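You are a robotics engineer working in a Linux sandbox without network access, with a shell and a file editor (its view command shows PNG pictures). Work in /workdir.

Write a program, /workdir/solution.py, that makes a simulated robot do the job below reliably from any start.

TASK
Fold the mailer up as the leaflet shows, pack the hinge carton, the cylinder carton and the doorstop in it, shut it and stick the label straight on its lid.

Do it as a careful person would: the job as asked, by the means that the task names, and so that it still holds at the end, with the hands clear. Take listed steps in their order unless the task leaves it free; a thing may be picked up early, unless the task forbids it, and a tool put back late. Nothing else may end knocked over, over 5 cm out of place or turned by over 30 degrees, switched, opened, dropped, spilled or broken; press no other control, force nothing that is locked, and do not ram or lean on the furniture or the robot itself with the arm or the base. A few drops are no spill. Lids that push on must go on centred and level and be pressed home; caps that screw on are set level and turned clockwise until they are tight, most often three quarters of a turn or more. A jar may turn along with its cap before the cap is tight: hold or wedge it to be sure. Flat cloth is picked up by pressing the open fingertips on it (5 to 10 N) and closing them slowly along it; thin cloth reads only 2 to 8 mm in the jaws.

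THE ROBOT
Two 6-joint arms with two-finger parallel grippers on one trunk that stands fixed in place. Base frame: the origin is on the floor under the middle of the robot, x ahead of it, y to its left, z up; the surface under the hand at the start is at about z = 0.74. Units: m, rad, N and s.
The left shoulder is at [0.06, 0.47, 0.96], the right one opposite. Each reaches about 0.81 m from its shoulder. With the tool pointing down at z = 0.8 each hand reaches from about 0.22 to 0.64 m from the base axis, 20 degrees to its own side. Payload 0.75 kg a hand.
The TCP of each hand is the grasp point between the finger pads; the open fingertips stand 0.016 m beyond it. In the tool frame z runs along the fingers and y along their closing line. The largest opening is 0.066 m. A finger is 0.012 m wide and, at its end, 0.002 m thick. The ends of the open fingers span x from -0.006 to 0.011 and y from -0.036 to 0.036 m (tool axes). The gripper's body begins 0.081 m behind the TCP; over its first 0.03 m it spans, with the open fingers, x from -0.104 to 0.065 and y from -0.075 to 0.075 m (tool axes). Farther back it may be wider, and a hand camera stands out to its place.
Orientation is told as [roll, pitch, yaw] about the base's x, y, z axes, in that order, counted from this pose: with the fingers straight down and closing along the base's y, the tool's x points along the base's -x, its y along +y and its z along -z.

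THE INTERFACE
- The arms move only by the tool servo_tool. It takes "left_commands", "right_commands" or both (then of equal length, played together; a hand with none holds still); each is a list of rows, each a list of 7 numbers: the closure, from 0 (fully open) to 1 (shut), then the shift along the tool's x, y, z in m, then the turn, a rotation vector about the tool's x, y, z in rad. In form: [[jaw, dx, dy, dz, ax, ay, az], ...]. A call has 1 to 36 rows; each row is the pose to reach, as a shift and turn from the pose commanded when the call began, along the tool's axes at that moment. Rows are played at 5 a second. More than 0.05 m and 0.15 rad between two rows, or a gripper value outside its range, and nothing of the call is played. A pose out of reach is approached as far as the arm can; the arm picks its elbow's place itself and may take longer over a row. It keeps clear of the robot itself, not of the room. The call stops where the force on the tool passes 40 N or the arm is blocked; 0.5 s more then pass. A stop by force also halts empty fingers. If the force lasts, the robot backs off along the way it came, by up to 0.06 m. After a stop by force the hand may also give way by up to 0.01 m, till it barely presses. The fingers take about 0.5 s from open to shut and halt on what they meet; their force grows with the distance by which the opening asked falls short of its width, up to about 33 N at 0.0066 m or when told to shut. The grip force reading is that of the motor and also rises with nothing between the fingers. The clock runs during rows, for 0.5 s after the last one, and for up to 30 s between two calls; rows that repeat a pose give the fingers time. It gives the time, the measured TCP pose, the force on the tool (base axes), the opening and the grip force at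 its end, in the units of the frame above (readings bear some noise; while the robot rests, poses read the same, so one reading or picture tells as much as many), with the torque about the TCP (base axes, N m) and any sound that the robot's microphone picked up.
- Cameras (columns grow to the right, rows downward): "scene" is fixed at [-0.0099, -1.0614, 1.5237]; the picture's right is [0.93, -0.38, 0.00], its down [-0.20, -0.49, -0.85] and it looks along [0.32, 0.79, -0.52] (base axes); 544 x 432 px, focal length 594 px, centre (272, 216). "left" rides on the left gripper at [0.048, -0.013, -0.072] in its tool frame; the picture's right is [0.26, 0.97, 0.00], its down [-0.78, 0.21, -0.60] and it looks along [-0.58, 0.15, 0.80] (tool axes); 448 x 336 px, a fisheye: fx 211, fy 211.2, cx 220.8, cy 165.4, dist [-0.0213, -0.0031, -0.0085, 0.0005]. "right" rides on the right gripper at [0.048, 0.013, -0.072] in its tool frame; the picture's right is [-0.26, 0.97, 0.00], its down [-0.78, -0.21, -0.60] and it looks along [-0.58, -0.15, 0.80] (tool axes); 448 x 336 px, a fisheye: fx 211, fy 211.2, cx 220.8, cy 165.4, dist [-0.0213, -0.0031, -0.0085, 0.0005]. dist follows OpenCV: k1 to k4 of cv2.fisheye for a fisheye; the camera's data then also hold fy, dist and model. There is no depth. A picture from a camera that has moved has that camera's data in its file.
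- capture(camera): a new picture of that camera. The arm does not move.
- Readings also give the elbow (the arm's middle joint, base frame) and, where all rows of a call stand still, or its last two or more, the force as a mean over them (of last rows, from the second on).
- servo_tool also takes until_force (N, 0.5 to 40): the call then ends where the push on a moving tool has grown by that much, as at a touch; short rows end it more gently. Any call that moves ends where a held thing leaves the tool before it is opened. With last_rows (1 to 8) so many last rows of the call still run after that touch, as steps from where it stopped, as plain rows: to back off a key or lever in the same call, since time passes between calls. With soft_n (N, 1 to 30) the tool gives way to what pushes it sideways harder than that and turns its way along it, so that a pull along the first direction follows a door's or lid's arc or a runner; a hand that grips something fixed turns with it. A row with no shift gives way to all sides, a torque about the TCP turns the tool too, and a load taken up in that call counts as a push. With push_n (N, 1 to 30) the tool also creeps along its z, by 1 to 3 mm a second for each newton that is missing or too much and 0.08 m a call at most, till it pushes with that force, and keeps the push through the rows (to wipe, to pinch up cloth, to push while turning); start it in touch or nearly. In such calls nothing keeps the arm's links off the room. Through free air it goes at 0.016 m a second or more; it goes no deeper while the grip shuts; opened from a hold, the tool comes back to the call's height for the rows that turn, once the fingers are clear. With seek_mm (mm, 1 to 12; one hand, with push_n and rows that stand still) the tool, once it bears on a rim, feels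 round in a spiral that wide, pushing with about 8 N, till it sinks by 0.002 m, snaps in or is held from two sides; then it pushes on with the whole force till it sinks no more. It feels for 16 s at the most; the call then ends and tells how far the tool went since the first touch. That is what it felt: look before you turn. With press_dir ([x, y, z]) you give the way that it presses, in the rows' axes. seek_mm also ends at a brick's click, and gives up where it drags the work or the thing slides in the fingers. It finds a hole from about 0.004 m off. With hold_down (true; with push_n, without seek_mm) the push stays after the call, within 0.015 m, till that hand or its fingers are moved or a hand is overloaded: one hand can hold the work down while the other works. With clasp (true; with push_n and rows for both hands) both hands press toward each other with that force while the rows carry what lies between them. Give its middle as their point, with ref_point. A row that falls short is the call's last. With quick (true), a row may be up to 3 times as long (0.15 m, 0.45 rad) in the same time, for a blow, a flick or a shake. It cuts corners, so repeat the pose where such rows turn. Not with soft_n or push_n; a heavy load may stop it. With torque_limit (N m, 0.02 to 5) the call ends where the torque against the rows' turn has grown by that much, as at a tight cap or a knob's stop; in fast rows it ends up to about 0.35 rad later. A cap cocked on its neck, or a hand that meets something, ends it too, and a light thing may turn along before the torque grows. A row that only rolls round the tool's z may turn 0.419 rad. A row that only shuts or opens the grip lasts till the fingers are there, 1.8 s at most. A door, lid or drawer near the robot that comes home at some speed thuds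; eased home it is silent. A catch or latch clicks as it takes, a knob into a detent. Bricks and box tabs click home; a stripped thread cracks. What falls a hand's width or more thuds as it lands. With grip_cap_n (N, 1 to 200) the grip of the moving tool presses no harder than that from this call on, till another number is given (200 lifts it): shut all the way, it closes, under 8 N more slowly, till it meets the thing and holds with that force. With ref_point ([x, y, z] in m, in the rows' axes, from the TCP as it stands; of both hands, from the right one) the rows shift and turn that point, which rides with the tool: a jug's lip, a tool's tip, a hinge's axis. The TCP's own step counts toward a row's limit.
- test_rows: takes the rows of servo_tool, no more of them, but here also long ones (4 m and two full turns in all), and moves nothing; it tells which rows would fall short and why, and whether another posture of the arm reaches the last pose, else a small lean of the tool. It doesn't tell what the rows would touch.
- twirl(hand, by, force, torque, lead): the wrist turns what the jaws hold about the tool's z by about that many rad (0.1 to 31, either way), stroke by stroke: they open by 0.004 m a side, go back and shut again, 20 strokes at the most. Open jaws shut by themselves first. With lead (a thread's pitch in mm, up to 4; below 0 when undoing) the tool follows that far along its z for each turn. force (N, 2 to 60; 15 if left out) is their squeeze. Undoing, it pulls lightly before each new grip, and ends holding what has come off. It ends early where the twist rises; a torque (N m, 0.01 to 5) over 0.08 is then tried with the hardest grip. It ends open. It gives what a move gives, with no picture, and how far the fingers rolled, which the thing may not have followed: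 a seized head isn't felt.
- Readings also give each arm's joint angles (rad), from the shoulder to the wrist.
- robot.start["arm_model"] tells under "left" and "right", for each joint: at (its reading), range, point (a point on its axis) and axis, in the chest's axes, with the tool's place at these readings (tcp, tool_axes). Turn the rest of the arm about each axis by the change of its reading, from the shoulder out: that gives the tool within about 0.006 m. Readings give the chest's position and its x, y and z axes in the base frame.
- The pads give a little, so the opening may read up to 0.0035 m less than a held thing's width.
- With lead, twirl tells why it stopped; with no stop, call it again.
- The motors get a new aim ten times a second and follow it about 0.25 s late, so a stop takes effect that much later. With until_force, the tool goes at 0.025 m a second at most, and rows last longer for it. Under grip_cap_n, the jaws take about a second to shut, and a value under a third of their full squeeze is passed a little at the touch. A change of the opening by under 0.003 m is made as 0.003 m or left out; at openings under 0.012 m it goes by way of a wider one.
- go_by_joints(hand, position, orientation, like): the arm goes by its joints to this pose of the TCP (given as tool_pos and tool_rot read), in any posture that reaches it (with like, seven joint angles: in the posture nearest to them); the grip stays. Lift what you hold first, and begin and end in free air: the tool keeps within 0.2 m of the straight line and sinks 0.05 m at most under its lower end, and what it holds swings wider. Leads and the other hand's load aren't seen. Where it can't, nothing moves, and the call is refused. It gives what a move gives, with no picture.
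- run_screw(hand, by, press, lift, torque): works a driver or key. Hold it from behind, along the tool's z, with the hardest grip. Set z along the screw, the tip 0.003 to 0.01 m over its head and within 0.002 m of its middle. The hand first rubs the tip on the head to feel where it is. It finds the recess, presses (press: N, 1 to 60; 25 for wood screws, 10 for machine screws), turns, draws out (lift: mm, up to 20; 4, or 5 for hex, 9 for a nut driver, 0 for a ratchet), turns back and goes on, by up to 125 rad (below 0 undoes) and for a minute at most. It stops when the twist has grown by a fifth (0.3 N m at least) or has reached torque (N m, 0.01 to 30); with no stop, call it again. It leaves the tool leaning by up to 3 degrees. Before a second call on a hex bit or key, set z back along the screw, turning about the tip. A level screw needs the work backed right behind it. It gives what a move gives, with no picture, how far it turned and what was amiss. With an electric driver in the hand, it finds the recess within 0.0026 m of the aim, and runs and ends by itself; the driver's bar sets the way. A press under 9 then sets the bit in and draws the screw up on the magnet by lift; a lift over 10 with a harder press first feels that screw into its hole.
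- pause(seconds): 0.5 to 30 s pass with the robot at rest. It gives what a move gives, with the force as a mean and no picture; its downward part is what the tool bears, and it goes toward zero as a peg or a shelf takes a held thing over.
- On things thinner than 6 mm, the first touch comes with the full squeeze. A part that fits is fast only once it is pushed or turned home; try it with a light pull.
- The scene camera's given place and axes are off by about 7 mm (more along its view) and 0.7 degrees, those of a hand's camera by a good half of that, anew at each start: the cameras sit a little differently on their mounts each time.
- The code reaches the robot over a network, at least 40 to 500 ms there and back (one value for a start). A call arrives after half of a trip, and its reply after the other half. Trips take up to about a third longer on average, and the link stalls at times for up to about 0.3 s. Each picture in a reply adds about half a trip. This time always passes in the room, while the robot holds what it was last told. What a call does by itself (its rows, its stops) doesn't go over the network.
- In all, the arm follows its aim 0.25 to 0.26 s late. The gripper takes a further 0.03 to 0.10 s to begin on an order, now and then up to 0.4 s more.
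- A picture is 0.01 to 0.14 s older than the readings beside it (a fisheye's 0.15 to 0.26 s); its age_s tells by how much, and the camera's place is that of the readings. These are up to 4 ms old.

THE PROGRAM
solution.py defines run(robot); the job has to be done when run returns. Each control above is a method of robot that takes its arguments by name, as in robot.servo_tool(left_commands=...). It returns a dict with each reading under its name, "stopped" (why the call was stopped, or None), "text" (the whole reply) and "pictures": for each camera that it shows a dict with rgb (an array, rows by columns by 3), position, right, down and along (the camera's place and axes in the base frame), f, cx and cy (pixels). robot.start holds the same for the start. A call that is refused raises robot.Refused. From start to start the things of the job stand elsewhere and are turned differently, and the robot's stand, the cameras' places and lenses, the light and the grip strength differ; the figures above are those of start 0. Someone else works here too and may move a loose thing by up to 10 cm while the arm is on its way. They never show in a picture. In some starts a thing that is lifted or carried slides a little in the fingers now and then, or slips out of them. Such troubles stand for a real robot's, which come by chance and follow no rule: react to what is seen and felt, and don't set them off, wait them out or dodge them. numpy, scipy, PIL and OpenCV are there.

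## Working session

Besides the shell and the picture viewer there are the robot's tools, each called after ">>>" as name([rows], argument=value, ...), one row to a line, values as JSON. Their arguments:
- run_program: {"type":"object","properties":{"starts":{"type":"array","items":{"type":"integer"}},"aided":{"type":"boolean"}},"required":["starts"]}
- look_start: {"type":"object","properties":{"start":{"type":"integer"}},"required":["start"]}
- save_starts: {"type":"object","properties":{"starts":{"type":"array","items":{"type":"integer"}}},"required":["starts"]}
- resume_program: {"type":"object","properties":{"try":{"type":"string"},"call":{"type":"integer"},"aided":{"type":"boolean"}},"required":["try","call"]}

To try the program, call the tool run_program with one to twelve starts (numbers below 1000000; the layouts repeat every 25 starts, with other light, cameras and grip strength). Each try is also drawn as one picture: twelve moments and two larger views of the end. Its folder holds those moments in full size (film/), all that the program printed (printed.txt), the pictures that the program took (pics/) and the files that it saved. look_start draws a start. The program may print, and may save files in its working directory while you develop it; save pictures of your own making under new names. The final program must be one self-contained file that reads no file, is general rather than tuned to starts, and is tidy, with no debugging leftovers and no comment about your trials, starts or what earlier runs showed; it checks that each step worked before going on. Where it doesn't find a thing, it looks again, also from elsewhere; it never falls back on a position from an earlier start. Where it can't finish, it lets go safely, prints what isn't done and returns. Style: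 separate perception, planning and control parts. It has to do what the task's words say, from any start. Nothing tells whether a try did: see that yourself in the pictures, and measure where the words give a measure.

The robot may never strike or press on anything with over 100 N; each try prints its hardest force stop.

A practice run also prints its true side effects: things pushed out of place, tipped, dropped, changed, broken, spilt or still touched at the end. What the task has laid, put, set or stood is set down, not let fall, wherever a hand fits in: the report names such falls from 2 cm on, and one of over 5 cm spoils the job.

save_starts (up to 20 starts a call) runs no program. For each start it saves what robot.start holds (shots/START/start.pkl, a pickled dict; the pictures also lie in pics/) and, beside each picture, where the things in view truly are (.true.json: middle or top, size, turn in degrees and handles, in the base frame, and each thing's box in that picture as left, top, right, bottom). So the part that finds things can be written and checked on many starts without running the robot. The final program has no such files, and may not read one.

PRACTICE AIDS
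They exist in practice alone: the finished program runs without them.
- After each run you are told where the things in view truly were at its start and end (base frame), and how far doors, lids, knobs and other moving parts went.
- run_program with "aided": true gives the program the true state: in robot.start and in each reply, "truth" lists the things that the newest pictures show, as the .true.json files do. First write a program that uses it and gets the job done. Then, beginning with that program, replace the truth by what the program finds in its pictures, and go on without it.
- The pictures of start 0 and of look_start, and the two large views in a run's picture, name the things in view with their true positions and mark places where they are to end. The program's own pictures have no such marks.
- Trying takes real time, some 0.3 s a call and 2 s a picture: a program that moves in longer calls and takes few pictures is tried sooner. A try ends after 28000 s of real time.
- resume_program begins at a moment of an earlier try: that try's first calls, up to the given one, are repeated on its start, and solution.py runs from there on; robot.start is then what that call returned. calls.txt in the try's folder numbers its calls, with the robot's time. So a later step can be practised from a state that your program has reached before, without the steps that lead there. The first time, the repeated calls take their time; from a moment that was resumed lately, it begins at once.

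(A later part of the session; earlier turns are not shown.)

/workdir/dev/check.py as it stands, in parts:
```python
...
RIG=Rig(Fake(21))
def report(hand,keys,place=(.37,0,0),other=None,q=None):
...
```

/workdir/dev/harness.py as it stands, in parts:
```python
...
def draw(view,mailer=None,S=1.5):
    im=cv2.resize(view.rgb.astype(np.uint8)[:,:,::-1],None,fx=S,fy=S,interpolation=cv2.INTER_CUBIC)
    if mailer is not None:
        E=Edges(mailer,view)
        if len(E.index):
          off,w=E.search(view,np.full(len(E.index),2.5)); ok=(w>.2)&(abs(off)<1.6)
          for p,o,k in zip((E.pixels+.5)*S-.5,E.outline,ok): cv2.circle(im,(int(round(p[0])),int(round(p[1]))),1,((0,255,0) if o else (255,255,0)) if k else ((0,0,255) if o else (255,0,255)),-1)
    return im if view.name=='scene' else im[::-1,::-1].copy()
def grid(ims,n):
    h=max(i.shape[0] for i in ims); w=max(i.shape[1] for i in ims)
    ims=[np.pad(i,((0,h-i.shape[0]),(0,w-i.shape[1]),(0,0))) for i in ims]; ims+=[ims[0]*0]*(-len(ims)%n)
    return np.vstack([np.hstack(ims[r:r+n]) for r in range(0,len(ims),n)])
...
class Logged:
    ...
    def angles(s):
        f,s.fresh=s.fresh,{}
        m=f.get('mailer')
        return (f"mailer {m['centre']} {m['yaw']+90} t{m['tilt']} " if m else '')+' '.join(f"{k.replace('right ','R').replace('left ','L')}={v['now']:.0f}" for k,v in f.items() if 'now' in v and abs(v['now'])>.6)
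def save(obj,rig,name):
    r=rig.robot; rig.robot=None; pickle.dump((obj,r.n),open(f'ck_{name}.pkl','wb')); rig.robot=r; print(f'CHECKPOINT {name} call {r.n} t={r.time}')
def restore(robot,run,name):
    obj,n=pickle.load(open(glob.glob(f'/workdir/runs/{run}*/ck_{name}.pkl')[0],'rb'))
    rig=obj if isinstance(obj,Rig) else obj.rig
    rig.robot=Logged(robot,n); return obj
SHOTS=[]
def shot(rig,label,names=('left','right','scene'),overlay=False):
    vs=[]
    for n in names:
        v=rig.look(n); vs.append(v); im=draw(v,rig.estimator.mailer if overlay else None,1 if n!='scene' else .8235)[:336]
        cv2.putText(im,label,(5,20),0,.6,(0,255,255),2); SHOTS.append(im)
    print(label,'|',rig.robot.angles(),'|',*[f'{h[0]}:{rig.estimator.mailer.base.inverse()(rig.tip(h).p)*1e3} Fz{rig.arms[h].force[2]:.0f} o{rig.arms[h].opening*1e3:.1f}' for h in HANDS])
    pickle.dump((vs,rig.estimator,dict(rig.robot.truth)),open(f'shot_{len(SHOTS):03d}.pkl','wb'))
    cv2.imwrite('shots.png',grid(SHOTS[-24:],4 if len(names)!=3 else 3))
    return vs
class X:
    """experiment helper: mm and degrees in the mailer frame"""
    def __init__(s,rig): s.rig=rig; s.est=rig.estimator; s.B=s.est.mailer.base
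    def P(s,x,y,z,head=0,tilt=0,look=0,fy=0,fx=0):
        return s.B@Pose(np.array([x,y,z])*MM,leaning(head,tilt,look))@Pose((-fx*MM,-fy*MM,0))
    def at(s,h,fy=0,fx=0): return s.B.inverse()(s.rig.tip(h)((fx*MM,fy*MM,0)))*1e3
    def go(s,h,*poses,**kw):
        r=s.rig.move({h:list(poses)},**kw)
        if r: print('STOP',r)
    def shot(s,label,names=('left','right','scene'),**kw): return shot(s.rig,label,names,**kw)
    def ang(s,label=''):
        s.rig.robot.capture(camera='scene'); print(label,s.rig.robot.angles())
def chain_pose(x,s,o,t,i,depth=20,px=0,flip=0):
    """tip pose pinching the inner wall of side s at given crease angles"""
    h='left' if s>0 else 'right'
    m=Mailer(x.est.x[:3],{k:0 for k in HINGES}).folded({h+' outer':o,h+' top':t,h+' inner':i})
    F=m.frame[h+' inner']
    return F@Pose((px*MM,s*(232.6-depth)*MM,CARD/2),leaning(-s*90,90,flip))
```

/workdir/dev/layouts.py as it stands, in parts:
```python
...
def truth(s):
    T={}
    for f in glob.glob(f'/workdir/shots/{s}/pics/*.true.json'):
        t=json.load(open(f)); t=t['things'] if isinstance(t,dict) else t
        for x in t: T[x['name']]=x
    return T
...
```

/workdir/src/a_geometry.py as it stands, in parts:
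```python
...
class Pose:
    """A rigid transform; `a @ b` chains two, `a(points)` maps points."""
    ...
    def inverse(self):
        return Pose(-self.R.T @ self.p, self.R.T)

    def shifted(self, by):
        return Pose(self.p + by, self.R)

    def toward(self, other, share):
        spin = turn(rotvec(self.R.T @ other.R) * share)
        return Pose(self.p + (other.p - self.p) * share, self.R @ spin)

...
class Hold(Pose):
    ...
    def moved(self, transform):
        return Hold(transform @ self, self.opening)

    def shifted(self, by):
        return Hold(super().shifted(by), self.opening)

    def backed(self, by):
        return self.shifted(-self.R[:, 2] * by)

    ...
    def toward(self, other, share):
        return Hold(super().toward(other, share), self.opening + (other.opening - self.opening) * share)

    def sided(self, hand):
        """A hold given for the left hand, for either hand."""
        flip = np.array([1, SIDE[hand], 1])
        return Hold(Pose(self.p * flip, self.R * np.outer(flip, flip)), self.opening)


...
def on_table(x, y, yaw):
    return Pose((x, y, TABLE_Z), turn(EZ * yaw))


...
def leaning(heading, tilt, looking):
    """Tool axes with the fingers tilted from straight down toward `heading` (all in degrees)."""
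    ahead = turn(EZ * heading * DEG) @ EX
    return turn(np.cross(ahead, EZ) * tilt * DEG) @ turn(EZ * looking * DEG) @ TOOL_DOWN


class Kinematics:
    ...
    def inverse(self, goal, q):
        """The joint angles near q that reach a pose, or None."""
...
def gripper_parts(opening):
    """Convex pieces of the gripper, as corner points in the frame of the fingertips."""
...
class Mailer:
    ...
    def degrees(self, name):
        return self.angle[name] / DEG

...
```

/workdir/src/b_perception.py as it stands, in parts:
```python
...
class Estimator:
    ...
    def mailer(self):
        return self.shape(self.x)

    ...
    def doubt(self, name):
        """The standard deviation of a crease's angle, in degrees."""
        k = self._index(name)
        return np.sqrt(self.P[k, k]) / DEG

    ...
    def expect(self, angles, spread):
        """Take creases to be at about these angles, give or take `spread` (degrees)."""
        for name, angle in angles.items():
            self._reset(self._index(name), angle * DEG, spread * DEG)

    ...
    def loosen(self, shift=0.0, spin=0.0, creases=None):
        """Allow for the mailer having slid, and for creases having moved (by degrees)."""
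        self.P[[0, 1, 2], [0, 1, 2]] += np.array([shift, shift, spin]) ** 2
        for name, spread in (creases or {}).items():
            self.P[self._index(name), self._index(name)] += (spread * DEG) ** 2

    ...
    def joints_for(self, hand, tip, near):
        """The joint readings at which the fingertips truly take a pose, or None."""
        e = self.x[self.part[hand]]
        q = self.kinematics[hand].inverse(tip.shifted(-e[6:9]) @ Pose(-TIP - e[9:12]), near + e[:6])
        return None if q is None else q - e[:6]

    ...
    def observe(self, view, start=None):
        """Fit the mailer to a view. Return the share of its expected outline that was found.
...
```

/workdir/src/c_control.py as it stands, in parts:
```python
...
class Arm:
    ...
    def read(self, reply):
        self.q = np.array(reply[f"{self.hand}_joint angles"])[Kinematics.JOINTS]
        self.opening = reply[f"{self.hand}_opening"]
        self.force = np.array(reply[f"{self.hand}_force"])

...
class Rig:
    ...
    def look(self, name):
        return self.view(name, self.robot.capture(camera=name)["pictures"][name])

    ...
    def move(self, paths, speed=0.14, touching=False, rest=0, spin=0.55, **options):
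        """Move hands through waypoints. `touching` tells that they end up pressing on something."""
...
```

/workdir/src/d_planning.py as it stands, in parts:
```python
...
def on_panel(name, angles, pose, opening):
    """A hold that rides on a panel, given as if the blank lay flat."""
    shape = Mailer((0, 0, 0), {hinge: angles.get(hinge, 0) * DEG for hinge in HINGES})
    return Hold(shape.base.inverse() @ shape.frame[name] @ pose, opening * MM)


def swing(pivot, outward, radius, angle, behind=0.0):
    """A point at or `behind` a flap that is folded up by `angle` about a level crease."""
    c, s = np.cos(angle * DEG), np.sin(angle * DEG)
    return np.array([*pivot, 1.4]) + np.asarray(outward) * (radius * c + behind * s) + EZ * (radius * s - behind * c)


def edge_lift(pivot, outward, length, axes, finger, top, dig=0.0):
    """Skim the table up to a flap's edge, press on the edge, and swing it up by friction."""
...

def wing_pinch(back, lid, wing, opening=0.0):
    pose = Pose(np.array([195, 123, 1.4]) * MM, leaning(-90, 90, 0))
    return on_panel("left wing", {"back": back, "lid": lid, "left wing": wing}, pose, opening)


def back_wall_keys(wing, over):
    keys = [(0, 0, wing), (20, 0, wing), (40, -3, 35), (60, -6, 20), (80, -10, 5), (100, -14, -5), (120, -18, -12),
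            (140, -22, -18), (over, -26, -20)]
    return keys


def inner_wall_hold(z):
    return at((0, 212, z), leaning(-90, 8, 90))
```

View /workdir/tmp/a.png

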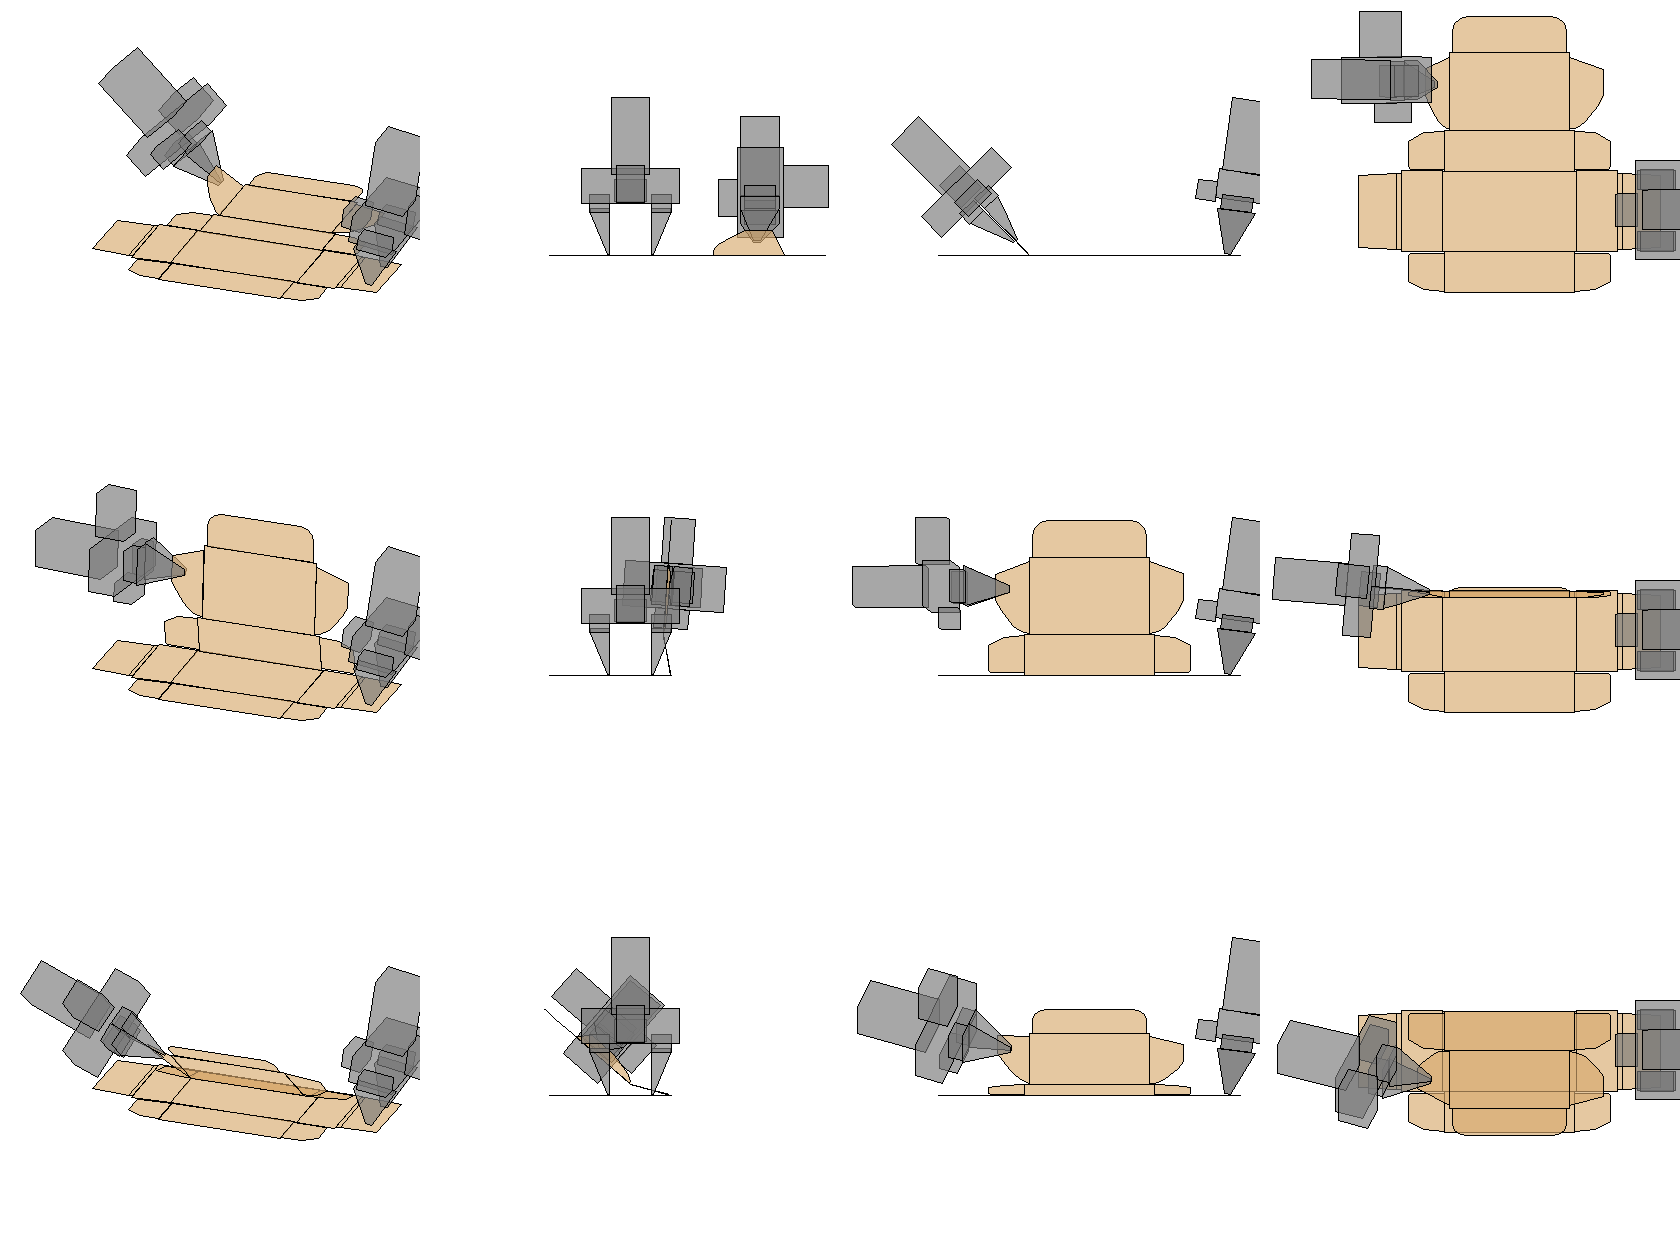

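```bash
cd /workdir; cat > tmp/t1.py <<'EOF'
import sys; sys.path.insert(0,'/workdir/dev')
from check import *
RIG.arms['left'].kinematics.limits[5]=[-5,5]
def wp(back,lid,wing,psi,x=185):
    pose=Pose(np.array([x,123,1.4])*MM,leaning(-90+psi,90,psi))
    return on_panel("left wing",{"back":back,"lid":lid,"left wing":wing},pose,2.8)
for place in ((.33,0,0),(.33,0,20),(.33,0,-20),(.33,.08,0),(.33,-.08,0)):
  for psi in (-25,0,25):
    for lid,w in ((-26,-20),(-26,-40),(-40,-35)):
        keys=[(0,0,45),(20,0,45),(40,-3,35),(60,-6,20),(80,-10,5),(100,lid*.5,w*.3),(120,lid*.7,w*.6),(140,lid*.85,w*.85),(166,lid,w)]
        B=on_table(place[0],place[1],place[2]*DEG); q=RIG.arms['left'].q; Q=[]; prev=RIG.estimator.tip('left',q); zs=[]
        for k in keys:
            h=wp(*k,psi); g=B@h; zs.append(h(np.vstack(gripper_parts(0)[4:]))[:,2].min())
            for s in np.linspace(0,1,8)[1:]:
                q1=RIG.estimator.joints_for('left',Pose.toward(prev,g,s),q); q=q if q1 is None else q1
            prev=g; Q.append(q if q1 is not None else q*np.nan)
        Q=np.array(Q); print(place,psi,lid,w,'q6 %.2f..%.2f q5min %.2f q3 %.2f..%.2f z %.0f %.0f'%(Q[:,5].min(),Q[:,5].max(),Q[:,4].min(),Q[:,2].min(),Q[:,2].max(),zs[0]*1e3,min(zs[2:])*1e3))
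EOF
python3 tmp/t1.py
```

```text
(0.33, 0, 0) -25 -26 -20 q6 nan..nan q5min nan q3 nan..nan z 11 37
(0.33, 0, 0) -25 -26 -40 q6 nan..nan q5min nan q3 nan..nan z 11 75
(0.33, 0, 0) -25 -40 -35 q6 nan..nan q5min nan q3 nan..nan z 11 76
(0.33, 0, 0) 0 -26 -20 q6 -3.73..-0.30 q5min 0.55 q3 1.37..2.20 z 29 12
(0.33, 0, 0) 0 -26 -40 q6 -3.26..-0.30 q5min 0.55 q3 1.37..2.03 z 29 48
(0.33, 0, 0) 0 -40 -35 q6 -3.13..-0.30 q5min 0.55 q3 1.37..2.03 z 29 42
(0.33, 0, 0) 25 -26 -20 q6 -3.62..-1.18 q5min 0.38 q3 1.75..2.10 z 14 -16
(0.33, 0, 0) 25 -26 -40 q6 -3.23..-1.18 q5min 0.38 q3 1.55..2.10 z 14 -4
(0.33, 0, 0) 25 -40 -35 q6 -3.13..-1.18 q5min 0.38 q3 1.56..2.10 z 14 -12
(0.33, 0, 20) -25 -26 -20 q6 nan..nan q5min nan q3 nan..nan z 11 37
(0.33, 0, 20) -25 -26 -40 q6 -3.70..-0.25 q5min 0.34 q3 1.55..2.38 z 11 75
(0.33, 0, 20) -25 -40 -35 q6 -3.32..-0.25 q5min 0.54 q3 1.55..2.38 z 11 76
(0.33, 0, 20) 0 -26 -20 q6 -3.98..-0.69 q5min 0.36 q3 1.93..2.48 z 29 12
(0.33, 0, 20) 0 -26 -40 q6 -3.50..-0.69 q5min 0.36 q3 1.93..2.42 z 29 48
(0.33, 0, 20) 0 -40 -35 q6 -3.40..-0.69 q5min 0.36 q3 1.93..2.42 z 29 42
(0.33, 0, 20) 25 -26 -20 q6 nan..nan q5min nan q3 nan..nan z 14 -16
(0.33, 0, 20) 25 -26 -40 q6 nan..nan q5min nan q3 nan..nan z 14 -4
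(0.33, 0, 20) 25 -40 -35 q6 nan..nan q5min nan q3 nan..nan z 14 -12
(0.33, 0, -20) -25 -26 -20 q6 nan..nan q5min nan q3 nan..nan z 11 37
(0.33, 0, -20) -25 -26 -40 q6 nan..nan q5min nan q3 nan..nan z 11 75
(0.33, 0, -20) -25 -40 -35 q6 nan..nan q5min nan q3 nan..nan z 11 76
(0.33, 0, -20) 0 -26 -20 q6 nan..nan q5min nan q3 nan..nan z 29 12
(0.33, 0, -20) 0 -26 -40 q6 nan..nan q5min nan q3 nan..nan z 29 48
(0.33, 0, -20) 0 -40 -35 q6 nan..nan q5min nan q3 nan..nan z 29 42
(0.33, 0, -20) 25 -26 -20 q6 -3.31..-0.57 q5min 0.58 q3 1.22..1.72 z 14 -16
(0.33, 0, -20) 25 -26 -40 q6 nan..nan q5min nan q3 nan..nan z 14 -4
(0.33, 0, -20) 25 -40 -35 q6 nan..nan q5min nan q3 nan..nan z 14 -12
(0.33, 0.08, 0) -25 -26 -20 q6 -3.98..-0.15 q5min 0.96 q3 0.88..2.59 z 11 37
(0.33, 0.08, 0) -25 -26 -40 q6 -3.43..-0.15 q5min 0.70 q3 0.88..2.40 z 11 75
(0.33, 0.08, 0) -25 -40 -35 q6 -3.17..-0.15 q5min 0.90 q3 0.88..2.28 z 11 76
(0.33, 0.08, 0) 0 -26 -20 q6 -3.81..-0.47 q5min 0.66 q3 1.52..2.31 z 29 12
(0.33, 0.08, 0) 0 -26 -40 q6 -3.38..-0.47 q5min 0.66 q3 1.52..2.14 z 29 48
(0.33, 0.08, 0) 0 -40 -35 q6 -3.23..-0.47 q5min 0.66 q3 1.52..2.13 z 29 42
(0.33, 0.08, 0) 25 -26 -20 q6 -3.71..-1.28 q5min 0.51 q3 1.89..2.25 z 14 -16
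(0.33, 0.08, 0) 25 -26 -40 q6 -3.35..-1.28 q5min 0.51 q3 1.69..2.25 z 14 -4
(0.33, 0.08, 0) 25 -40 -35 q6 -3.24..-1.28 q5min 0.51 q3 1.68..2.25 z 14 -12
(0.33, -0.08, 0) -25 -26 -20 q6 nan..nan q5min nan q3 nan..nan z 11 37
(0.33, -0.08, 0) -25 -26 -40 q6 nan..nan q5min nan q3 nan..nan z 11 75
(0.33, -0.08, 0) -25 -40 -35 q6 nan..nan q5min nan q3 nan..nan z 11 76
(0.33, -0.08, 0) 0 -26 -20 q6 -3.62..-0.07 q5min 0.47 q3 1.12..2.03 z 29 12
(0.33, -0.08, 0) 0 -26 -40 q6 -3.11..-0.07 q5min 0.47 q3 1.12..1.86 z 29 48
(0.33, -0.08, 0) 0 -40 -35 q6 -3.00..-0.07 q5min 0.47 q3 1.12..1.86 z 29 42
(0.33, -0.08, 0) 25 -26 -20 q6 -3.49..-0.91 q5min 0.25 q3 1.53..1.90 z 14 -16
(0.33, -0.08, 0) 25 -26 -40 q6 -3.08..-0.91 q5min 0.25 q3 1.34..1.90 z 14 -4
(0.33, -0.08, 0) 25 -40 -35 q6 -2.99..-0.91 q5min 0.25 q3 1.36..1.90 z 14 -12
```

```bash
cd /workdir; python3 - <<'EOF'
p='/workdir/src/d_planning.py'; s=open(p).read()
s=s[:s.index('def wing_pinch')]+'''def wing_pinch(back, lid, wing, opening=0.0):
    pose = Pose(np.array([190, 119, 1.4]) * MM, leaning(-90, 90, 0))
    return on_panel("left wing", {"back": back, "lid": lid, "left wing": wing}, pose, opening)


def back_wall_keys(over):
    back = np.r_[np.arange(0, over - 4, 8), over]
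    lid = np.interp(back, (0, 40, 100, 170), (0, 0, -14, -62))
    wing = np.interp(back, (0, 20, 100, 170), (45, 45, -10, -15))
    return list(zip(back, lid, wing))


def inner_wall_hold(z):
    return at((0, 212, z), leaning(-90, 8, 90))
'''
open(p,'w').write(s)
p='/workdir/dev/harness.py'; s=open(p).read()
s=s[:s.index('class X:')]+'''class X:
    """experiment helper: holds are for the left hand in the mailer frame"""
    def __init__(s,rig): s.rig=rig; s.est=rig.estimator
    @property
    def B(s): return s.est.mailer.base
    def W(s,h,k): return k.sided(h).moved(s.B)
    def at(s,h,f=0): t=s.rig.tip(h); return s.B.inverse()(t((0,f*SIDE[h]*t.opening/2,0)))*1e3
    def go(s,h,keys,**kw):
        r=s.rig.move({h:[s.W(h,k) for k in keys]},**kw)
        if r: print('STOP',r)
    def shot(s,label,names=('left','right','scene'),**kw): return shot(s.rig,label,names,**kw)
    def ang(s,label=''):
        s.rig.robot.capture(camera='scene'); print(label,s.rig.robot.angles())
    def see(s,h,exp={},spread=8,slide=.003):
        s.est.expect(exp,spread); s.est.loosen(slide,slide*8); v=s.rig.look(h); sh=s.est.observe(v); m=s.est.mailer
        print(f'see {h} {sh:.2f} {m.place*[1e3,1e3,57.3]}',' '.join(f'{k}={m.degrees(k):.1f}~{s.est.doubt(k):.1f}' for k in HINGES if abs(m.degrees(k))>.6 or k in exp),'| TRUE',s.rig.robot.angles())
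        im=draw(v,m,1); SHOTS.append(im); cv2.imwrite('shots.png',grid(SHOTS[-24:],4)); pickle.dump(([v],s.est,dict(s.rig.robot.truth)),open(f'shot_{len(SHOTS):03d}.pkl','wb'))
'''
s=s.replace("grid(SHOTS[-24:],4 if len(names)!=3 else 3)","grid(SHOTS[-24:],4)")
open(p,'w').write(s)
EOF
cat > tmp/t1.py <<'EOF'
import sys; sys.path.insert(0,'/workdir/dev')
from check import *
H=inner_wall_hold(3).sided('right')
r,t,l,o=edge_lift((190,92),EY,53,leaning(-55,28,0),1,75)
K=[(k,{}) for k in r+t]+[(l[4],{'left wing':40}),(l[-1],{'left wing':75}),(o[0],{'left wing':36})]
K+=[(wing_pinch(0,0,45,40).backed(.035),{'left wing':36}),(wing_pinch(0,0,45,40),{'left wing':36})]
K+=[(wing_pinch(*k,2.8),dict(zip(('back','lid','left wing'),k))) for k in back_wall_keys(165)[::3]]
report('left',K,other=H,place=(.353,-.014,5))
EOF
python3 tmp/t1.py
cat > solution.py <<'EOF'
import sys; sys.path.insert(0,'/workdir/dev')
from harness import *
def run(robot):
    rig=restore(robot,'007','cal'); x=X(rig); L,R=HANDS
    r,t,l,o=edge_lift((190,92),EY,53,leaning(-55,28,0),1,75)
    rig.move({R:[x.W(R,inner_wall_hold(60)),x.W(R,inner_wall_hold(9))],L:[x.W(L,r[0].shifted(EZ*.05))]})
    x.go(R,[inner_wall_hold(-6)],speed=.03,touching=True); x.see(L)
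    x.go(L,r,speed=.08); x.go(L,t,speed=.02,touching=True); print(x.at(L,1),rig.arms[L].force)
    x.go(L,l,speed=.05,touching=True); x.shot('lift',(L,'scene'))
    x.go(L,o+[wing_pinch(0,0,45,50).backed(.045)],speed=.08,rest=1); x.see(L,{'left wing':35})
    save(rig,rig,'wing')
    x.go(L,[wing_pinch(0,0,45,40)],speed=.06); x.go(L,[wing_pinch(0,0,45)],speed=.05,rest=2,touching=True); x.shot('pinch',(L,'scene'))
    K=back_wall_keys(165)
    for a,b in ((1,6),(6,12),(12,17),(17,30)):
        x.go(L,[wing_pinch(*k) for k in K[a:b]],speed=.08,touching=True); x.shot(str(np.round(K[:b][-1])),('scene',))
    x.go(L,[wing_pinch(*k) for k in K[:12:-1]]+[wing_pinch(90,-5,-10)],speed=.1,touching=True); x.shot('back',('scene',))
    x.go(L,[wing_pinch(90,-5,-10,66)],speed=.1); x.go(L,[wing_pinch(90,-5,-10,66).backed(.06)],speed=.1,rest=3); x.shot('free',(L,R,'scene'))
    save(rig,rig,'back')
EOF
```

```text
[188.2 128.6  39.1]    o66 z 24/ 76 st 264 q3 1.48 q4 0.3 q5 0.49 q6 0.4 oth221
[188.2 125.6  19.1]    o66 z  4/ 56 st 264 q3 1.47 q4 0.3 q5 0.46 q6 0.4 oth226
[188.2 118.6  13.3]    o66 z -2/ 50 st 265 q3 1.44 q4 0.3 q5 0.46 q6 0.4 oth222 Lwing:f++3
[188.2 111.6  12.8]    o66 z -2/ 50 st 265 q3 1.42 q4 0.3 q5 0.47 q6 0.5 oth216 Lwing:f+-2
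[188.2  99.2  46.2]    o66 z 31/ 83 st 266 q3 1.37 q4 0.2 q5 0.55 q6 0.5 oth191 Lwing:f+-1
[188.2  74.4  61.9]    o66 z 47/ 99 st 273 q3 1.27 q4 0.2 q5 0.62 q6 0.6 oth162 Lwing:f+-1
[188.2  78.9  78.8]    o66 z 64/116 st 303 q3 1.28 q4 0.2 q5 0.65 q6 0.6 oth160
[190.  135.8  45.2]    o40 z 30/ 51 st 287 q3 1.42 q4 1.0 q5 0.82 q6 -0.3 oth231
[190.  111.1  20.5]    o40 z  5/ 26 st 290 q3 1.34 q4 1.1 q5 0.79 q6 -0.2 oth205
[190.  111.1  20.5]    o 3 z 18/ 26 st 290 q3 1.34 q4 1.1 q5 0.79 q6 -0.2 oth212 Lwing:f+-0 Lwing:f-+0
[171.5 112.   70.3]    o 3 z 58/ 58 st 247 q3 1.73 q4 1.6 q5 0.50 q6 -1.1 oth208 Lwing:f+-0 Lwing:f-+0
[140.6 116.3 103.6]    o 3 z 60/ 60 st 209 q3 1.96 q4 2.2 q5 0.88 q6 -2.0 oth210 Lwing:f--0 Lwing:f++0
[105.2 118.6 122.3]    o 3 z 63/ 63 st 199 q3 1.99 q4 2.1 q5 1.24 q6 -2.3 oth262 Lwing:f--0 Lwing:f++0
[ 66.3 118.8 128.6]    o 3 z 64/ 64 st 158 q3 1.91 q4 1.9 q5 1.43 q6 -2.6 oth284 Lwing:f+-0 Lwing:f-+0
[ 32.6 118.5 121.6]    o 3 z 61/ 61 st 134 q3 1.98 q4 1.8 q5 1.44 q6 -2.8 oth278 Lwing:f+-0 Lwing:f-+0
[  5.3 118.3 103.9]    o 3 z 44/ 44 st 107 q3 2.04 q4 1.8 q5 1.43 q6 -3.0 oth271 Lwing:f--0 Lwing:f++0
[-11.5 118.1  82.3]    o 3 z 24/ 24 st  86 NOIK oth263 Lwing:f+-0 Lwing:f-+0
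```

>>> resume_program(try="007_start21", call=16, aided=true)

```text
start 21: the program crashed; ended at 44 s after 20 calls; force stops 0; side effects: order box right inner is still touched; picture: runs/014_start21/film.png
truly, at the start (base frame, m): mailer middle [0.353, -0.014, 0.741], turned -85.0 degrees; hinge carton middle [0.369, 0.321, 0.749], turned 62.0 degrees; mailer inside top [0.357, -0.014, 0.743], turned -85.0 degrees; cylinder carton middle [0.471, 0.327, 0.75], turned -37.0 degrees; doorstop middle [0.607, 0.208, 0.75], turned -28.0 degrees; label middle [0.446, -0.392, 0.815], turned -84.0 degrees; mailer right outer wall middle [0.365, -0.149, 0.741], turned to 0.0 degrees (shut 90.0, open 0.0); mailer right front ear middle [0.272, -0.149, 0.741], turned to -0.0 degrees (shut 90.0, open 0.0); mailer right wall top middle [0.368, -0.184, 0.741], turned to 0.0 degrees (shut 90.0, open 0.0); mailer front wall middle [0.26, -0.023, 0.741], turned to 0.0 degrees (shut 90.0, open 0.0); mailer right back ear middle [0.455, -0.133, 0.741], turned to 0.0 degrees (shut 90.0, open 0.0); mailer right inner wall middle [0.371, -0.218, 0.741], turned to 0.0 degrees (shut 90.0, open 0.0); mailer back wall middle [0.445, -0.006, 0.741], turned to -0.0 degrees (shut 90.0, open 0.0); mailer left outer wall middle [0.341, 0.12, 0.741], turned to 0.0 degrees (shut 90.0, open 0.0); mailer left front ear middle [0.25, 0.104, 0.741], turned to -0.0 degrees (shut 90.0, open 0.0); mailer right lid wing middle [0.547, -0.113, 0.741], turned to 0.0 degrees (shut 90.0, open 0.0)
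truly, at the end (base frame, m): mailer middle [0.362, -0.014, 0.742], turned -87.0 degrees; hinge carton middle [0.369, 0.321, 0.749], turned 62.0 degrees; cylinder carton middle [0.471, 0.327, 0.75], turned -37.0 degrees; doorstop middle [0.607, 0.208, 0.75], turned -28.0 degrees; label middle [0.446, -0.392, 0.815], turned -84.0 degrees; mailer right inner wall middle [0.373, -0.218, 0.741], turned to 0.3 degrees (shut 90.0, open 0.0); mailer right wall top middle [0.371, -0.183, 0.742], turned to -0.1 degrees (shut 90.0, open 0.0); mailer right outer wall middle [0.369, -0.148, 0.742], turned to -0.2 degrees (shut 90.0, open 0.0); mailer left outer wall middle [0.354, 0.121, 0.742], turned to -0.0 degrees (shut 90.0, open 0.0); mailer left wall top middle [0.352, 0.156, 0.742], turned to 0.0 degrees (shut 90.0, open 0.0); mailer right back ear middle [0.46, -0.136, 0.742], turned to 1.2 degrees (shut 90.0, open 0.0); mailer right front ear middle [0.277, -0.146, 0.742], turned to 1.2 degrees (shut 90.0, open 0.0); mailer left back ear middle [0.446, 0.119, 0.742], turned to 0.0 degrees (shut 90.0, open 0.0); mailer left inner wall middle [0.35, 0.19, 0.742], turned to -0.0 degrees (shut 90.0, open 0.0); mailer left front ear middle [0.263, 0.108, 0.742], turned to 0.0 degrees (shut 90.0, open 0.0); mailer back wall middle [0.455, -0.009, 0.742], turned to -0.2 degrees (shut 90.0, open 0.0)
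truly, parts that move: mailer right outer wall turns from 90 (shut) to 0 (open) degrees: 0 at the start, -0.2 to 0 on the way, -0.2 at the end; mailer right front ear turns from 90 (shut) to 0 (open) degrees: -0 at the start, -0 to 1.2 on the way, 1.2 at the end; mailer right wall top turns from 90 (shut) to 0 (open) degrees: 0 at the start, -0.1 to 0 on the way, -0.1 at the end; mailer front wall turns from 90 (shut) to 0 (open) degrees: 0 at the start, 0 to 0 on the way, 0 at the end; mailer right back ear turns from 90 (shut) to 0 (open) degrees: 0 at the start, 0 to 1.2 on the way, 1.2 at the end; mailer right inner wall turns from 90 (shut) to 0 (open) degrees: 0 at the start, 0 to 0.3 on the way, 0.3 at the end; mailer back wall turns from 90 (shut) to 0 (open) degrees: -0 at the start, -0.2 to -0 on the way, -0.2 at the end; mailer left outer wall turns from 90 (shut) to 0 (open) degrees: 0 at the start, 0 to 0 on the way, -0 at the end
see left 0.93 [357.7  -9.6   5.8]  | TRUE mailer [0.352, -0.013, 0.742] 5.0 t0 
[192.6 144.3   2.2] [-11.    9.4   4.6]
lift | mailer [0.362, -0.014, 0.742] 3.0 t0 Lwing=10 Rback ear=1 Rfront ear=1 | l:[187.5  74.5  63.2] Fz2 o65.9 r:[   1.  -210.3    5.4] Fz27 o65.9
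see left 0.64 [363.4 -10.1   4.4] left wing=27.7~5.3 | TRUE mailer [0.362, -0.014, 0.742] 3.0 t0 Lwing=10 Rback ear=1 Rfront ear=1
CHECKPOINT wing call 26 t=34.2
pinch | mailer [0.362, -0.014, 0.742] 3.0 t0 Lwing=8 Rback ear=1 Rfront ear=1 | l:[190.6 109.5  21.5] Fz4 o0.0 r:[   0.8 -209.2    5.4] Fz28 o65.9
[40.  0. 31.] | mailer [0.362, -0.014, 0.742] 3.0 t0 Lwing=8 Rback ear=1 Rfront ear=1 | l:[151.  114.9  94.6] Fz-6 o0.0 r:[   0.8 -209.2    5.4] Fz28 o65.9
[ 88. -11.  -2.] | mailer [0.362, -0.014, 0.742] 3.0 t0 Rback ear=1 Rfront ear=1 Lwing=8 | l:[ 80.4 118.4 127.9] Fz4 o0.0 r:[   0.8 -209.2    5.4] Fz28 o65.9
[128. -33. -12.] | mailer [0.362, -0.014, 0.742] 3.0 t0 Rback ear=1 Rfront ear=1 | l:[ 22.5 117.7 116.1] Fz-9 o0.0 r:[   0.8 -209.2    5.4] Fz28 o65.9
Traceback (most recent call last):
  File "solution.py", line 15, in run
    x.go(L,[wing_pinch(*k) for k in K[a:b]],speed=.08,touching=True); x.shot(str(np.round(K[:b][-1])),('scene',))
    ~~~~^^^^^^^^^^^^^^^^^^^^^^^^^^^^^^^^^^^^^^^^^^^^^^^^^^^^^^^^^^^^
  File "/workdir/dev/harness.py", line 68, in go
    r=s.rig.move({h:[s.W(h,k) for k in keys]},**kw)
  File "/workdir/src/c_control.py", line 162, in move
    return self.play(tracks, rest, **options)
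           ~~~~~~~~~^^^^^^^^^^^^^^^^^^^^^^^^^
  File "/workdir/src/c_control.py", line 122, in play
    raise Setback(f"the {hand} arm cannot reach {np.round(track[-1].p, 3)}")
sol.Setback: the left arm cannot reach [0.3 0.1 0.8]
```

```bash
cd /workdir; python3 - <<'EOF'
p='/workdir/src/d_planning.py'; s=open(p).read()
s=s.replace("lid = np.interp(back, (0, 40, 100, 170), (0, 0, -14, -62))","lid = np.interp(back, (0, 60, 100, 170), (0, 0, -12, -80))")
s+='''

def lid_hold(z):
    return at((185, 40, z), leaning(-90, 40, -90))


def floor_hold(z):
    return at((0, 45, z), leaning(-90, 20, -90))
'''
open(p,'w').write(s)
EOF
cat > tmp/t1.py <<'EOF'
import sys; sys.path.insert(0,'/workdir/dev')
from check import *
H=lid_hold(5).sided('right')
for pl in ((.353,-.014,5),(.32,0,0),(.32,.05,0)): report('right',[(H,{})],place=pl)
r,t,l,o=edge_lift((190,92),EY,53,leaning(-70,24,0),1,75)
K=[(k,{}) for k in t]+[(l[4],{'left wing':40}),(l[-1],{'left wing':75})]
report('left',K,other=H,place=(.353,-.014,5))
K=[(wing_pinch(*k,2.8),dict(zip(('back','lid','left wing'),k))) for k in back_wall_keys(168)[::3]]
report('left',K,place=(.353,-.014,5))
EOF
python3 tmp/t1.py
```

```text
[185. -40.   5.]       o66 z  2/ 26 st 292 q3 0.81 q4 0.8 q5 0.98 q6 -1.5  lid:f+-0 lid:f--0
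[185. -40.   5.]       o66 z  2/ 26 st 254 q3 1.17 q4 0.9 q5 0.77 q6 -1.6  lid:f+-0 lid:f--0
[185. -40.   5.]       o66 z  2/ 26 st 254 q3 0.93 q4 0.8 q5 0.81 q6 -1.4  lid:f+-0 lid:f--0
[189.1 118.5  13.2]    o66 z -1/ 57 st 277 q3 1.31 q4 0.4 q5 0.67 q6 0.4 oth74 Lwing:f++3
[189.1 111.5  12.7]    o66 z -1/ 56 st 278 q3 1.28 q4 0.4 q5 0.68 q6 0.4 oth70 Lwing:f+-2
[189.1  99.2  46.2]    o66 z 32/ 90 st 281 q3 1.23 q4 0.3 q5 0.76 q6 0.5 oth59 Lwing:f+-1
[189.1  74.3  61.8]    o66 z 48/105 st 285 q3 1.11 q4 0.3 q5 0.83 q6 0.6 oth41 Lwing:f+-1
[190.  111.1  20.5]    o 3 z 18/ 26 st 290 q3 1.34 q4 1.1 q5 0.79 q6 -0.2  Lwing:f+-0 Lwing:f-+0
[171.5 112.   70.3]    o 3 z 58/ 58 st 247 q3 1.73 q4 1.6 q5 0.50 q6 -1.1  Lwing:f+-0 Lwing:f-+0
[138.8 116.3 104.7]    o 3 z 61/ 61 st 207 q3 1.98 q4 2.3 q5 0.89 q6 -2.0  Lwing:f--0 Lwing:f++0
[101.  118.6 123.8]    o 3 z 64/ 64 st 193 q3 2.01 q4 2.2 q5 1.25 q6 -2.4  Lwing:f--0 Lwing:f++0
[ 63.8 118.8 129. ]    o 3 z 66/ 66 st 156 q3 1.93 q4 1.9 q5 1.43 q6 -2.6  Lwing:f--0 Lwing:f+-0
[ 36.9 118.5 121.3]    o 3 z 60/ 60 st 138 q3 1.96 q4 1.8 q5 1.45 q6 -2.7  Lwing:f+-0 Lwing:f--0
[ 17.4 118.3 103.8]    o 3 z 43/ 43 st 121 q3 1.98 q4 1.8 q5 1.47 q6 -2.8  Lwing:f+-0 Lwing:f-+0
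[  6.7 118.1  79.8]    o 3 z 20/ 20 st 114 q3 1.96 q4 1.8 q5 1.49 q6 -2.8  Lwing:f+-0 Lwing:f--0
```

```bash
cd /workdir; cat > solution.py <<'EOF'
import sys; sys.path.insert(0,'/workdir/dev')
from harness import *
def run(robot):
    rig=restore(robot,'007','cal'); x=X(rig); L,R=HANDS
    r,t,l,o=edge_lift((190,92),EY,53,leaning(-70,24,0),1,75)
    rig.move({R:[x.W(R,lid_hold(60)),x.W(R,lid_hold(11))],L:[x.W(L,r[0].shifted(EZ*.05))]})
    x.go(R,[lid_hold(-2)],speed=.03,touching=True); x.see(L)
    x.go(L,r,speed=.08); x.go(L,t,speed=.02,touching=True); print(x.at(L,1),rig.arms[L].force)
    for k in range(3): x.go(L,l[3*k:3*k+3],speed=.05,touching=True); x.shot('lift',(L,))
    x.go(L,o+[wing_pinch(0,0,45,50).backed(.045)],speed=.08,rest=1)
    x.go(R,[lid_hold(30),inner_wall_hold(60),inner_wall_hold(9)]); x.go(R,[inner_wall_hold(-4)],speed=.03,touching=True)
    x.see(L,{'left wing':35})
    save(rig,rig,'wing')
    x.go(L,[wing_pinch(0,0,45,40)],speed=.06); x.go(L,[wing_pinch(0,0,45)],speed=.05,rest=2,touching=True); x.shot('pinch',(L,'scene'))
    K=back_wall_keys(165)
    for a,b in ((1,6),(6,12),(12,17),(17,30)):
        x.go(L,[wing_pinch(*k) for k in K[a:b]],speed=.08,touching=True); x.shot(str(np.round(K[:b][-1])),('scene',))
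    x.go(L,[wing_pinch(*k) for k in K[:12:-1]]+[wing_pinch(90,0,-10)],speed=.1,touching=True); x.shot('back',('scene',))
    x.go(L,[wing_pinch(90,0,-10,66)],speed=.1); x.go(L,[wing_pinch(90,0,-10,66).backed(.06)],speed=.1,rest=3); x.shot('free',(L,R,'scene'))
    save(rig,rig,'back')
EOF
```

```text
(no output)
```

>>> resume_program(try="007_start21", call=16, aided=true)

```text
start 21: the program ran to its end; ended at 63 s after 34 calls; force stops 0; side effects: order box right inner is still touched; picture: runs/015_start21/film.png
truly, at the start (base frame, m): mailer middle [0.353, -0.014, 0.741], turned -85.0 degrees; hinge carton middle [0.369, 0.321, 0.749], turned 62.0 degrees; mailer inside top [0.357, -0.014, 0.743], turned -85.0 degrees; cylinder carton middle [0.471, 0.327, 0.75], turned -37.0 degrees; doorstop middle [0.607, 0.208, 0.75], turned -28.0 degrees; label middle [0.446, -0.392, 0.815], turned -84.0 degrees; mailer right outer wall middle [0.365, -0.149, 0.741], turned to 0.0 degrees (shut 90.0, open 0.0); mailer right front ear middle [0.272, -0.149, 0.741], turned to -0.0 degrees (shut 90.0, open 0.0); mailer right wall top middle [0.368, -0.184, 0.741], turned to 0.0 degrees (shut 90.0, open 0.0); mailer front wall middle [0.26, -0.023, 0.741], turned to 0.0 degrees (shut 90.0, open 0.0); mailer right back ear middle [0.455, -0.133, 0.741], turned to 0.0 degrees (shut 90.0, open 0.0); mailer right inner wall middle [0.371, -0.218, 0.741], turned to 0.0 degrees (shut 90.0, open 0.0); mailer back wall middle [0.445, -0.006, 0.741], turned to -0.0 degrees (shut 90.0, open 0.0); mailer left outer wall middle [0.341, 0.12, 0.741], turned to 0.0 degrees (shut 90.0, open 0.0); mailer left front ear middle [0.25, 0.104, 0.741],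 turned to -0.0 degrees (shut 90.0, open 0.0); mailer right lid wing middle [0.547, -0.113, 0.741], turned to 0.0 degrees (shut 90.0, open 0.0)
truly, at the end (base frame, m): mailer middle [0.355, -0.012, 0.742], turned -85.0 degrees; hinge carton middle [0.369, 0.321, 0.749], turned 62.0 degrees; mailer inside top [0.359, -0.011, 0.743], turned -85.0 degrees; cylinder carton middle [0.471, 0.327, 0.75], turned -37.0 degrees; doorstop middle [0.607, 0.208, 0.75], turned -28.0 degrees; label middle [0.446, -0.392, 0.815], turned -84.0 degrees; mailer right inner wall middle [0.373, -0.215, 0.741], turned to 0.0 degrees (shut 90.0, open 0.0); mailer right wall top middle [0.37, -0.181, 0.741], turned to -0.0 degrees (shut 90.0, open 0.0); mailer right outer wall middle [0.367, -0.146, 0.742], turned to -0.0 degrees (shut 90.0, open 0.0); mailer right back ear middle [0.457, -0.131, 0.742], turned to 0.0 degrees (shut 90.0, open 0.0); mailer right front ear middle [0.275, -0.146, 0.742], turned to 0.0 degrees (shut 90.0, open 0.0); mailer left back ear middle [0.436, 0.123, 0.742], turned to 0.0 degrees (shut 90.0, open 0.0); mailer left inner wall middle [0.338, 0.192, 0.742], turned to -0.0 degrees (shut 90.0, open 0.0); mailer left wall top middle [0.341, 0.158, 0.742], turned to -0.0 degrees (shut 90.0, open 0.0); mailer left outer wall middle [0.344, 0.123, 0.742], turned to 0.0 degrees (shut 90.0, open 0.0); mailer left lid wing middle [0.53, 0.119, 0.742], turned to 0.9 degrees (shut 90.0, open 0.0)
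truly, parts that move: mailer right outer wall turns from 90 (shut) to 0 (open) degrees: 0 at the start, 0 to 0 on the way, -0 at the end; mailer right front ear turns from 90 (shut) to 0 (open) degrees: -0 at the start, -0 to -0 on the way, 0 at the end; mailer right wall top turns from 90 (shut) to 0 (open) degrees: 0 at the start, 0 to 0 on the way, -0 at the end; mailer front wall turns from 90 (shut) to 0 (open) degrees: 0 at the start, 0 to 0 on the way, 0 at the end; mailer right back ear turns from 90 (shut) to 0 (open) degrees: 0 at the start, 0 to 0 on the way, 0 at the end; mailer right inner wall turns from 90 (shut) to 0 (open) degrees: 0 at the start, 0 to 0 on the way, 0 at the end; mailer back wall turns from 90 (shut) to 0 (open) degrees: -0 at the start, -0 to -0 on the way, -0 at the end; mailer left outer wall turns from 90 (shut) to 0 (open) degrees: 0 at the start, 0 to 0 on the way, 0 at the end
see left 0.93 [359.3  -8.4   5.7]  | TRUE mailer [0.355, -0.013, 0.742] 5.0 t0 
[190.8 144.2   1.6] [-13.7   9.5   5.5]
lift | mailer [0.355, -0.012, 0.742] 5.0 t0 Lwing=1 | l:[188.8 106.3  33. ] Fz-5 o65.9 r:[185.5 -40.2   5.9] Fz11 o65.9
lift | mailer [0.355, -0.012, 0.742] 5.0 t0 Lwing=1 | l:[188.3  93.4  51.4] Fz-2 o65.9 r:[185.5 -40.2   5.9] Fz10 o65.9
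lift | mailer [0.355, -0.012, 0.742] 5.0 t0 Lwing=1 | l:[188.4  73.7  62.5] Fz1 o65.9 r:[185.5 -40.2   5.9] Fz11 o65.9
see left 0.67 [359.4  -7.2   5.3] left wing=33.3~7.6 | TRUE mailer [0.355, -0.012, 0.742] 5.0 t0 Lwing=1
CHECKPOINT wing call 31 t=45.4
pinch | mailer [0.355, -0.012, 0.742] 5.0 t0 Lwing=1 | l:[190.2 109.3  20.3] Fz2 o0.0 r:[   2.4 -212.4    4.7] Fz24 o65.9
[40.  0. 31.] | mailer [0.355, -0.012, 0.742] 5.0 t0 Lwing=1 | l:[151.8 114.1  94.2] Fz-6 o0.0 r:[   2.8 -212.2    4.7] Fz24 o65.9
[88. -8. -2.] | mailer [0.355, -0.012, 0.742] 5.0 t0 Lwing=1 | l:[ 77.3 117.9 129.5] Fz5 o0.0 r:[   2.8 -212.2    4.7] Fz25 o65.9
[128. -39. -12.] | mailer [0.355, -0.012, 0.742] 5.0 t0  | l:[ 31.2 116.6 117.3] Fz3 o0.0 r:[   2.8 -212.2    4.7] Fz25 o65.9
[165. -75. -15.] | mailer [0.355, -0.012, 0.742] 5.0 t0  | l:[  8.4 117.2  84.1] Fz5 o0.0 r:[   2.8 -212.2    4.7] Fz25 o65.9
back | mailer [0.355, -0.012, 0.742] 5.0 t0 Lwing=1 | l:[ 66.2 118.3 130.7] Fz2 o0.0 r:[   2.8 -212.2    4.7] Fz25 o65.9
free | mailer [0.355, -0.012, 0.742] 5.0 t0 Lwing=1 | l:[ 76.4 176.4 129.2] Fz-7 o65.9 r:[   2.8 -212.     4.8] Fz26 o65.9
CHECKPOINT back call 50 t=62.6
```

```bash
cd /workdir; cat > solution.py <<'EOF'
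import sys; sys.path.insert(0,'/workdir/dev')
from harness import *
def run(robot):
    rig=restore(robot,'007','cal'); x=X(rig); L,R=HANDS
    r,t,l,o=edge_lift((190,92),EY,53,leaning(-90,20,0),1,75)
    A=leaning(-90,20,0)
    pt=lambda rad,a,low=0:at(swing((190,92),EY,rad,a)-EZ*low,A,finger=1)
    rig.move({R:[x.W(R,lid_hold(60)),x.W(R,lid_hold(11))],L:[x.W(L,r[0].shifted(EZ*.05))]})
    x.go(R,[lid_hold(-4)],speed=.03,touching=True); x.see(L)
    x.go(L,r,speed=.08); x.go(L,[t[0],pt(46,0,1.5)],speed=.02,touching=True); print(x.at(L,1),rig.arms[L].force)
    for a in (4,8,14,22,32,45,60,72):
        x.go(L,[pt(46,a)],speed=.04,touching=True); p=x.at(L,1); rig.robot.capture(camera=L)
        print(a,p,'r %.1f a %.1f'%(np.hypot(p[1]-92,p[2]-1.4),np.degrees(np.arctan2(p[2]-1.4,p[1]-92))),rig.robot.angles(),x.at(R))
    x.go(L,[pt(67,72),wing_pinch(0,0,45,50).backed(.045)],speed=.08,rest=1)
    x.go(R,[lid_hold(30),inner_wall_hold(60),inner_wall_hold(9)]); x.go(R,[inner_wall_hold(-4)],speed=.03,touching=True)
    x.see(L,{'left wing':35})
    if rig.robot.truth['left wing']['now']<20: return
    save(rig,rig,'wing')
    x.go(L,[wing_pinch(0,0,45,40)],speed=.06); x.go(L,[wing_pinch(0,0,45)],speed=.05,rest=2,touching=True); x.shot('pinch',(L,'scene'))
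    K=back_wall_keys(165)
    for a,b in ((1,6),(6,12),(12,17),(17,30)):
        x.go(L,[wing_pinch(*k) for k in K[a:b]],speed=.08,touching=True); x.shot(str(np.round(K[:b][-1])),('scene',))
    x.go(L,[wing_pinch(*k) for k in K[:12:-1]]+[wing_pinch(90,0,-10)],speed=.1,touching=True); x.shot('back',('scene',))
    x.go(L,[wing_pinch(90,0,-10,66)],speed=.1); x.go(L,[wing_pinch(90,0,-10,66).backed(.06)],speed=.1,rest=3); x.shot('free',(L,R,'scene'))
    save(rig,rig,'back')
EOF
```

```text
(no output)
```

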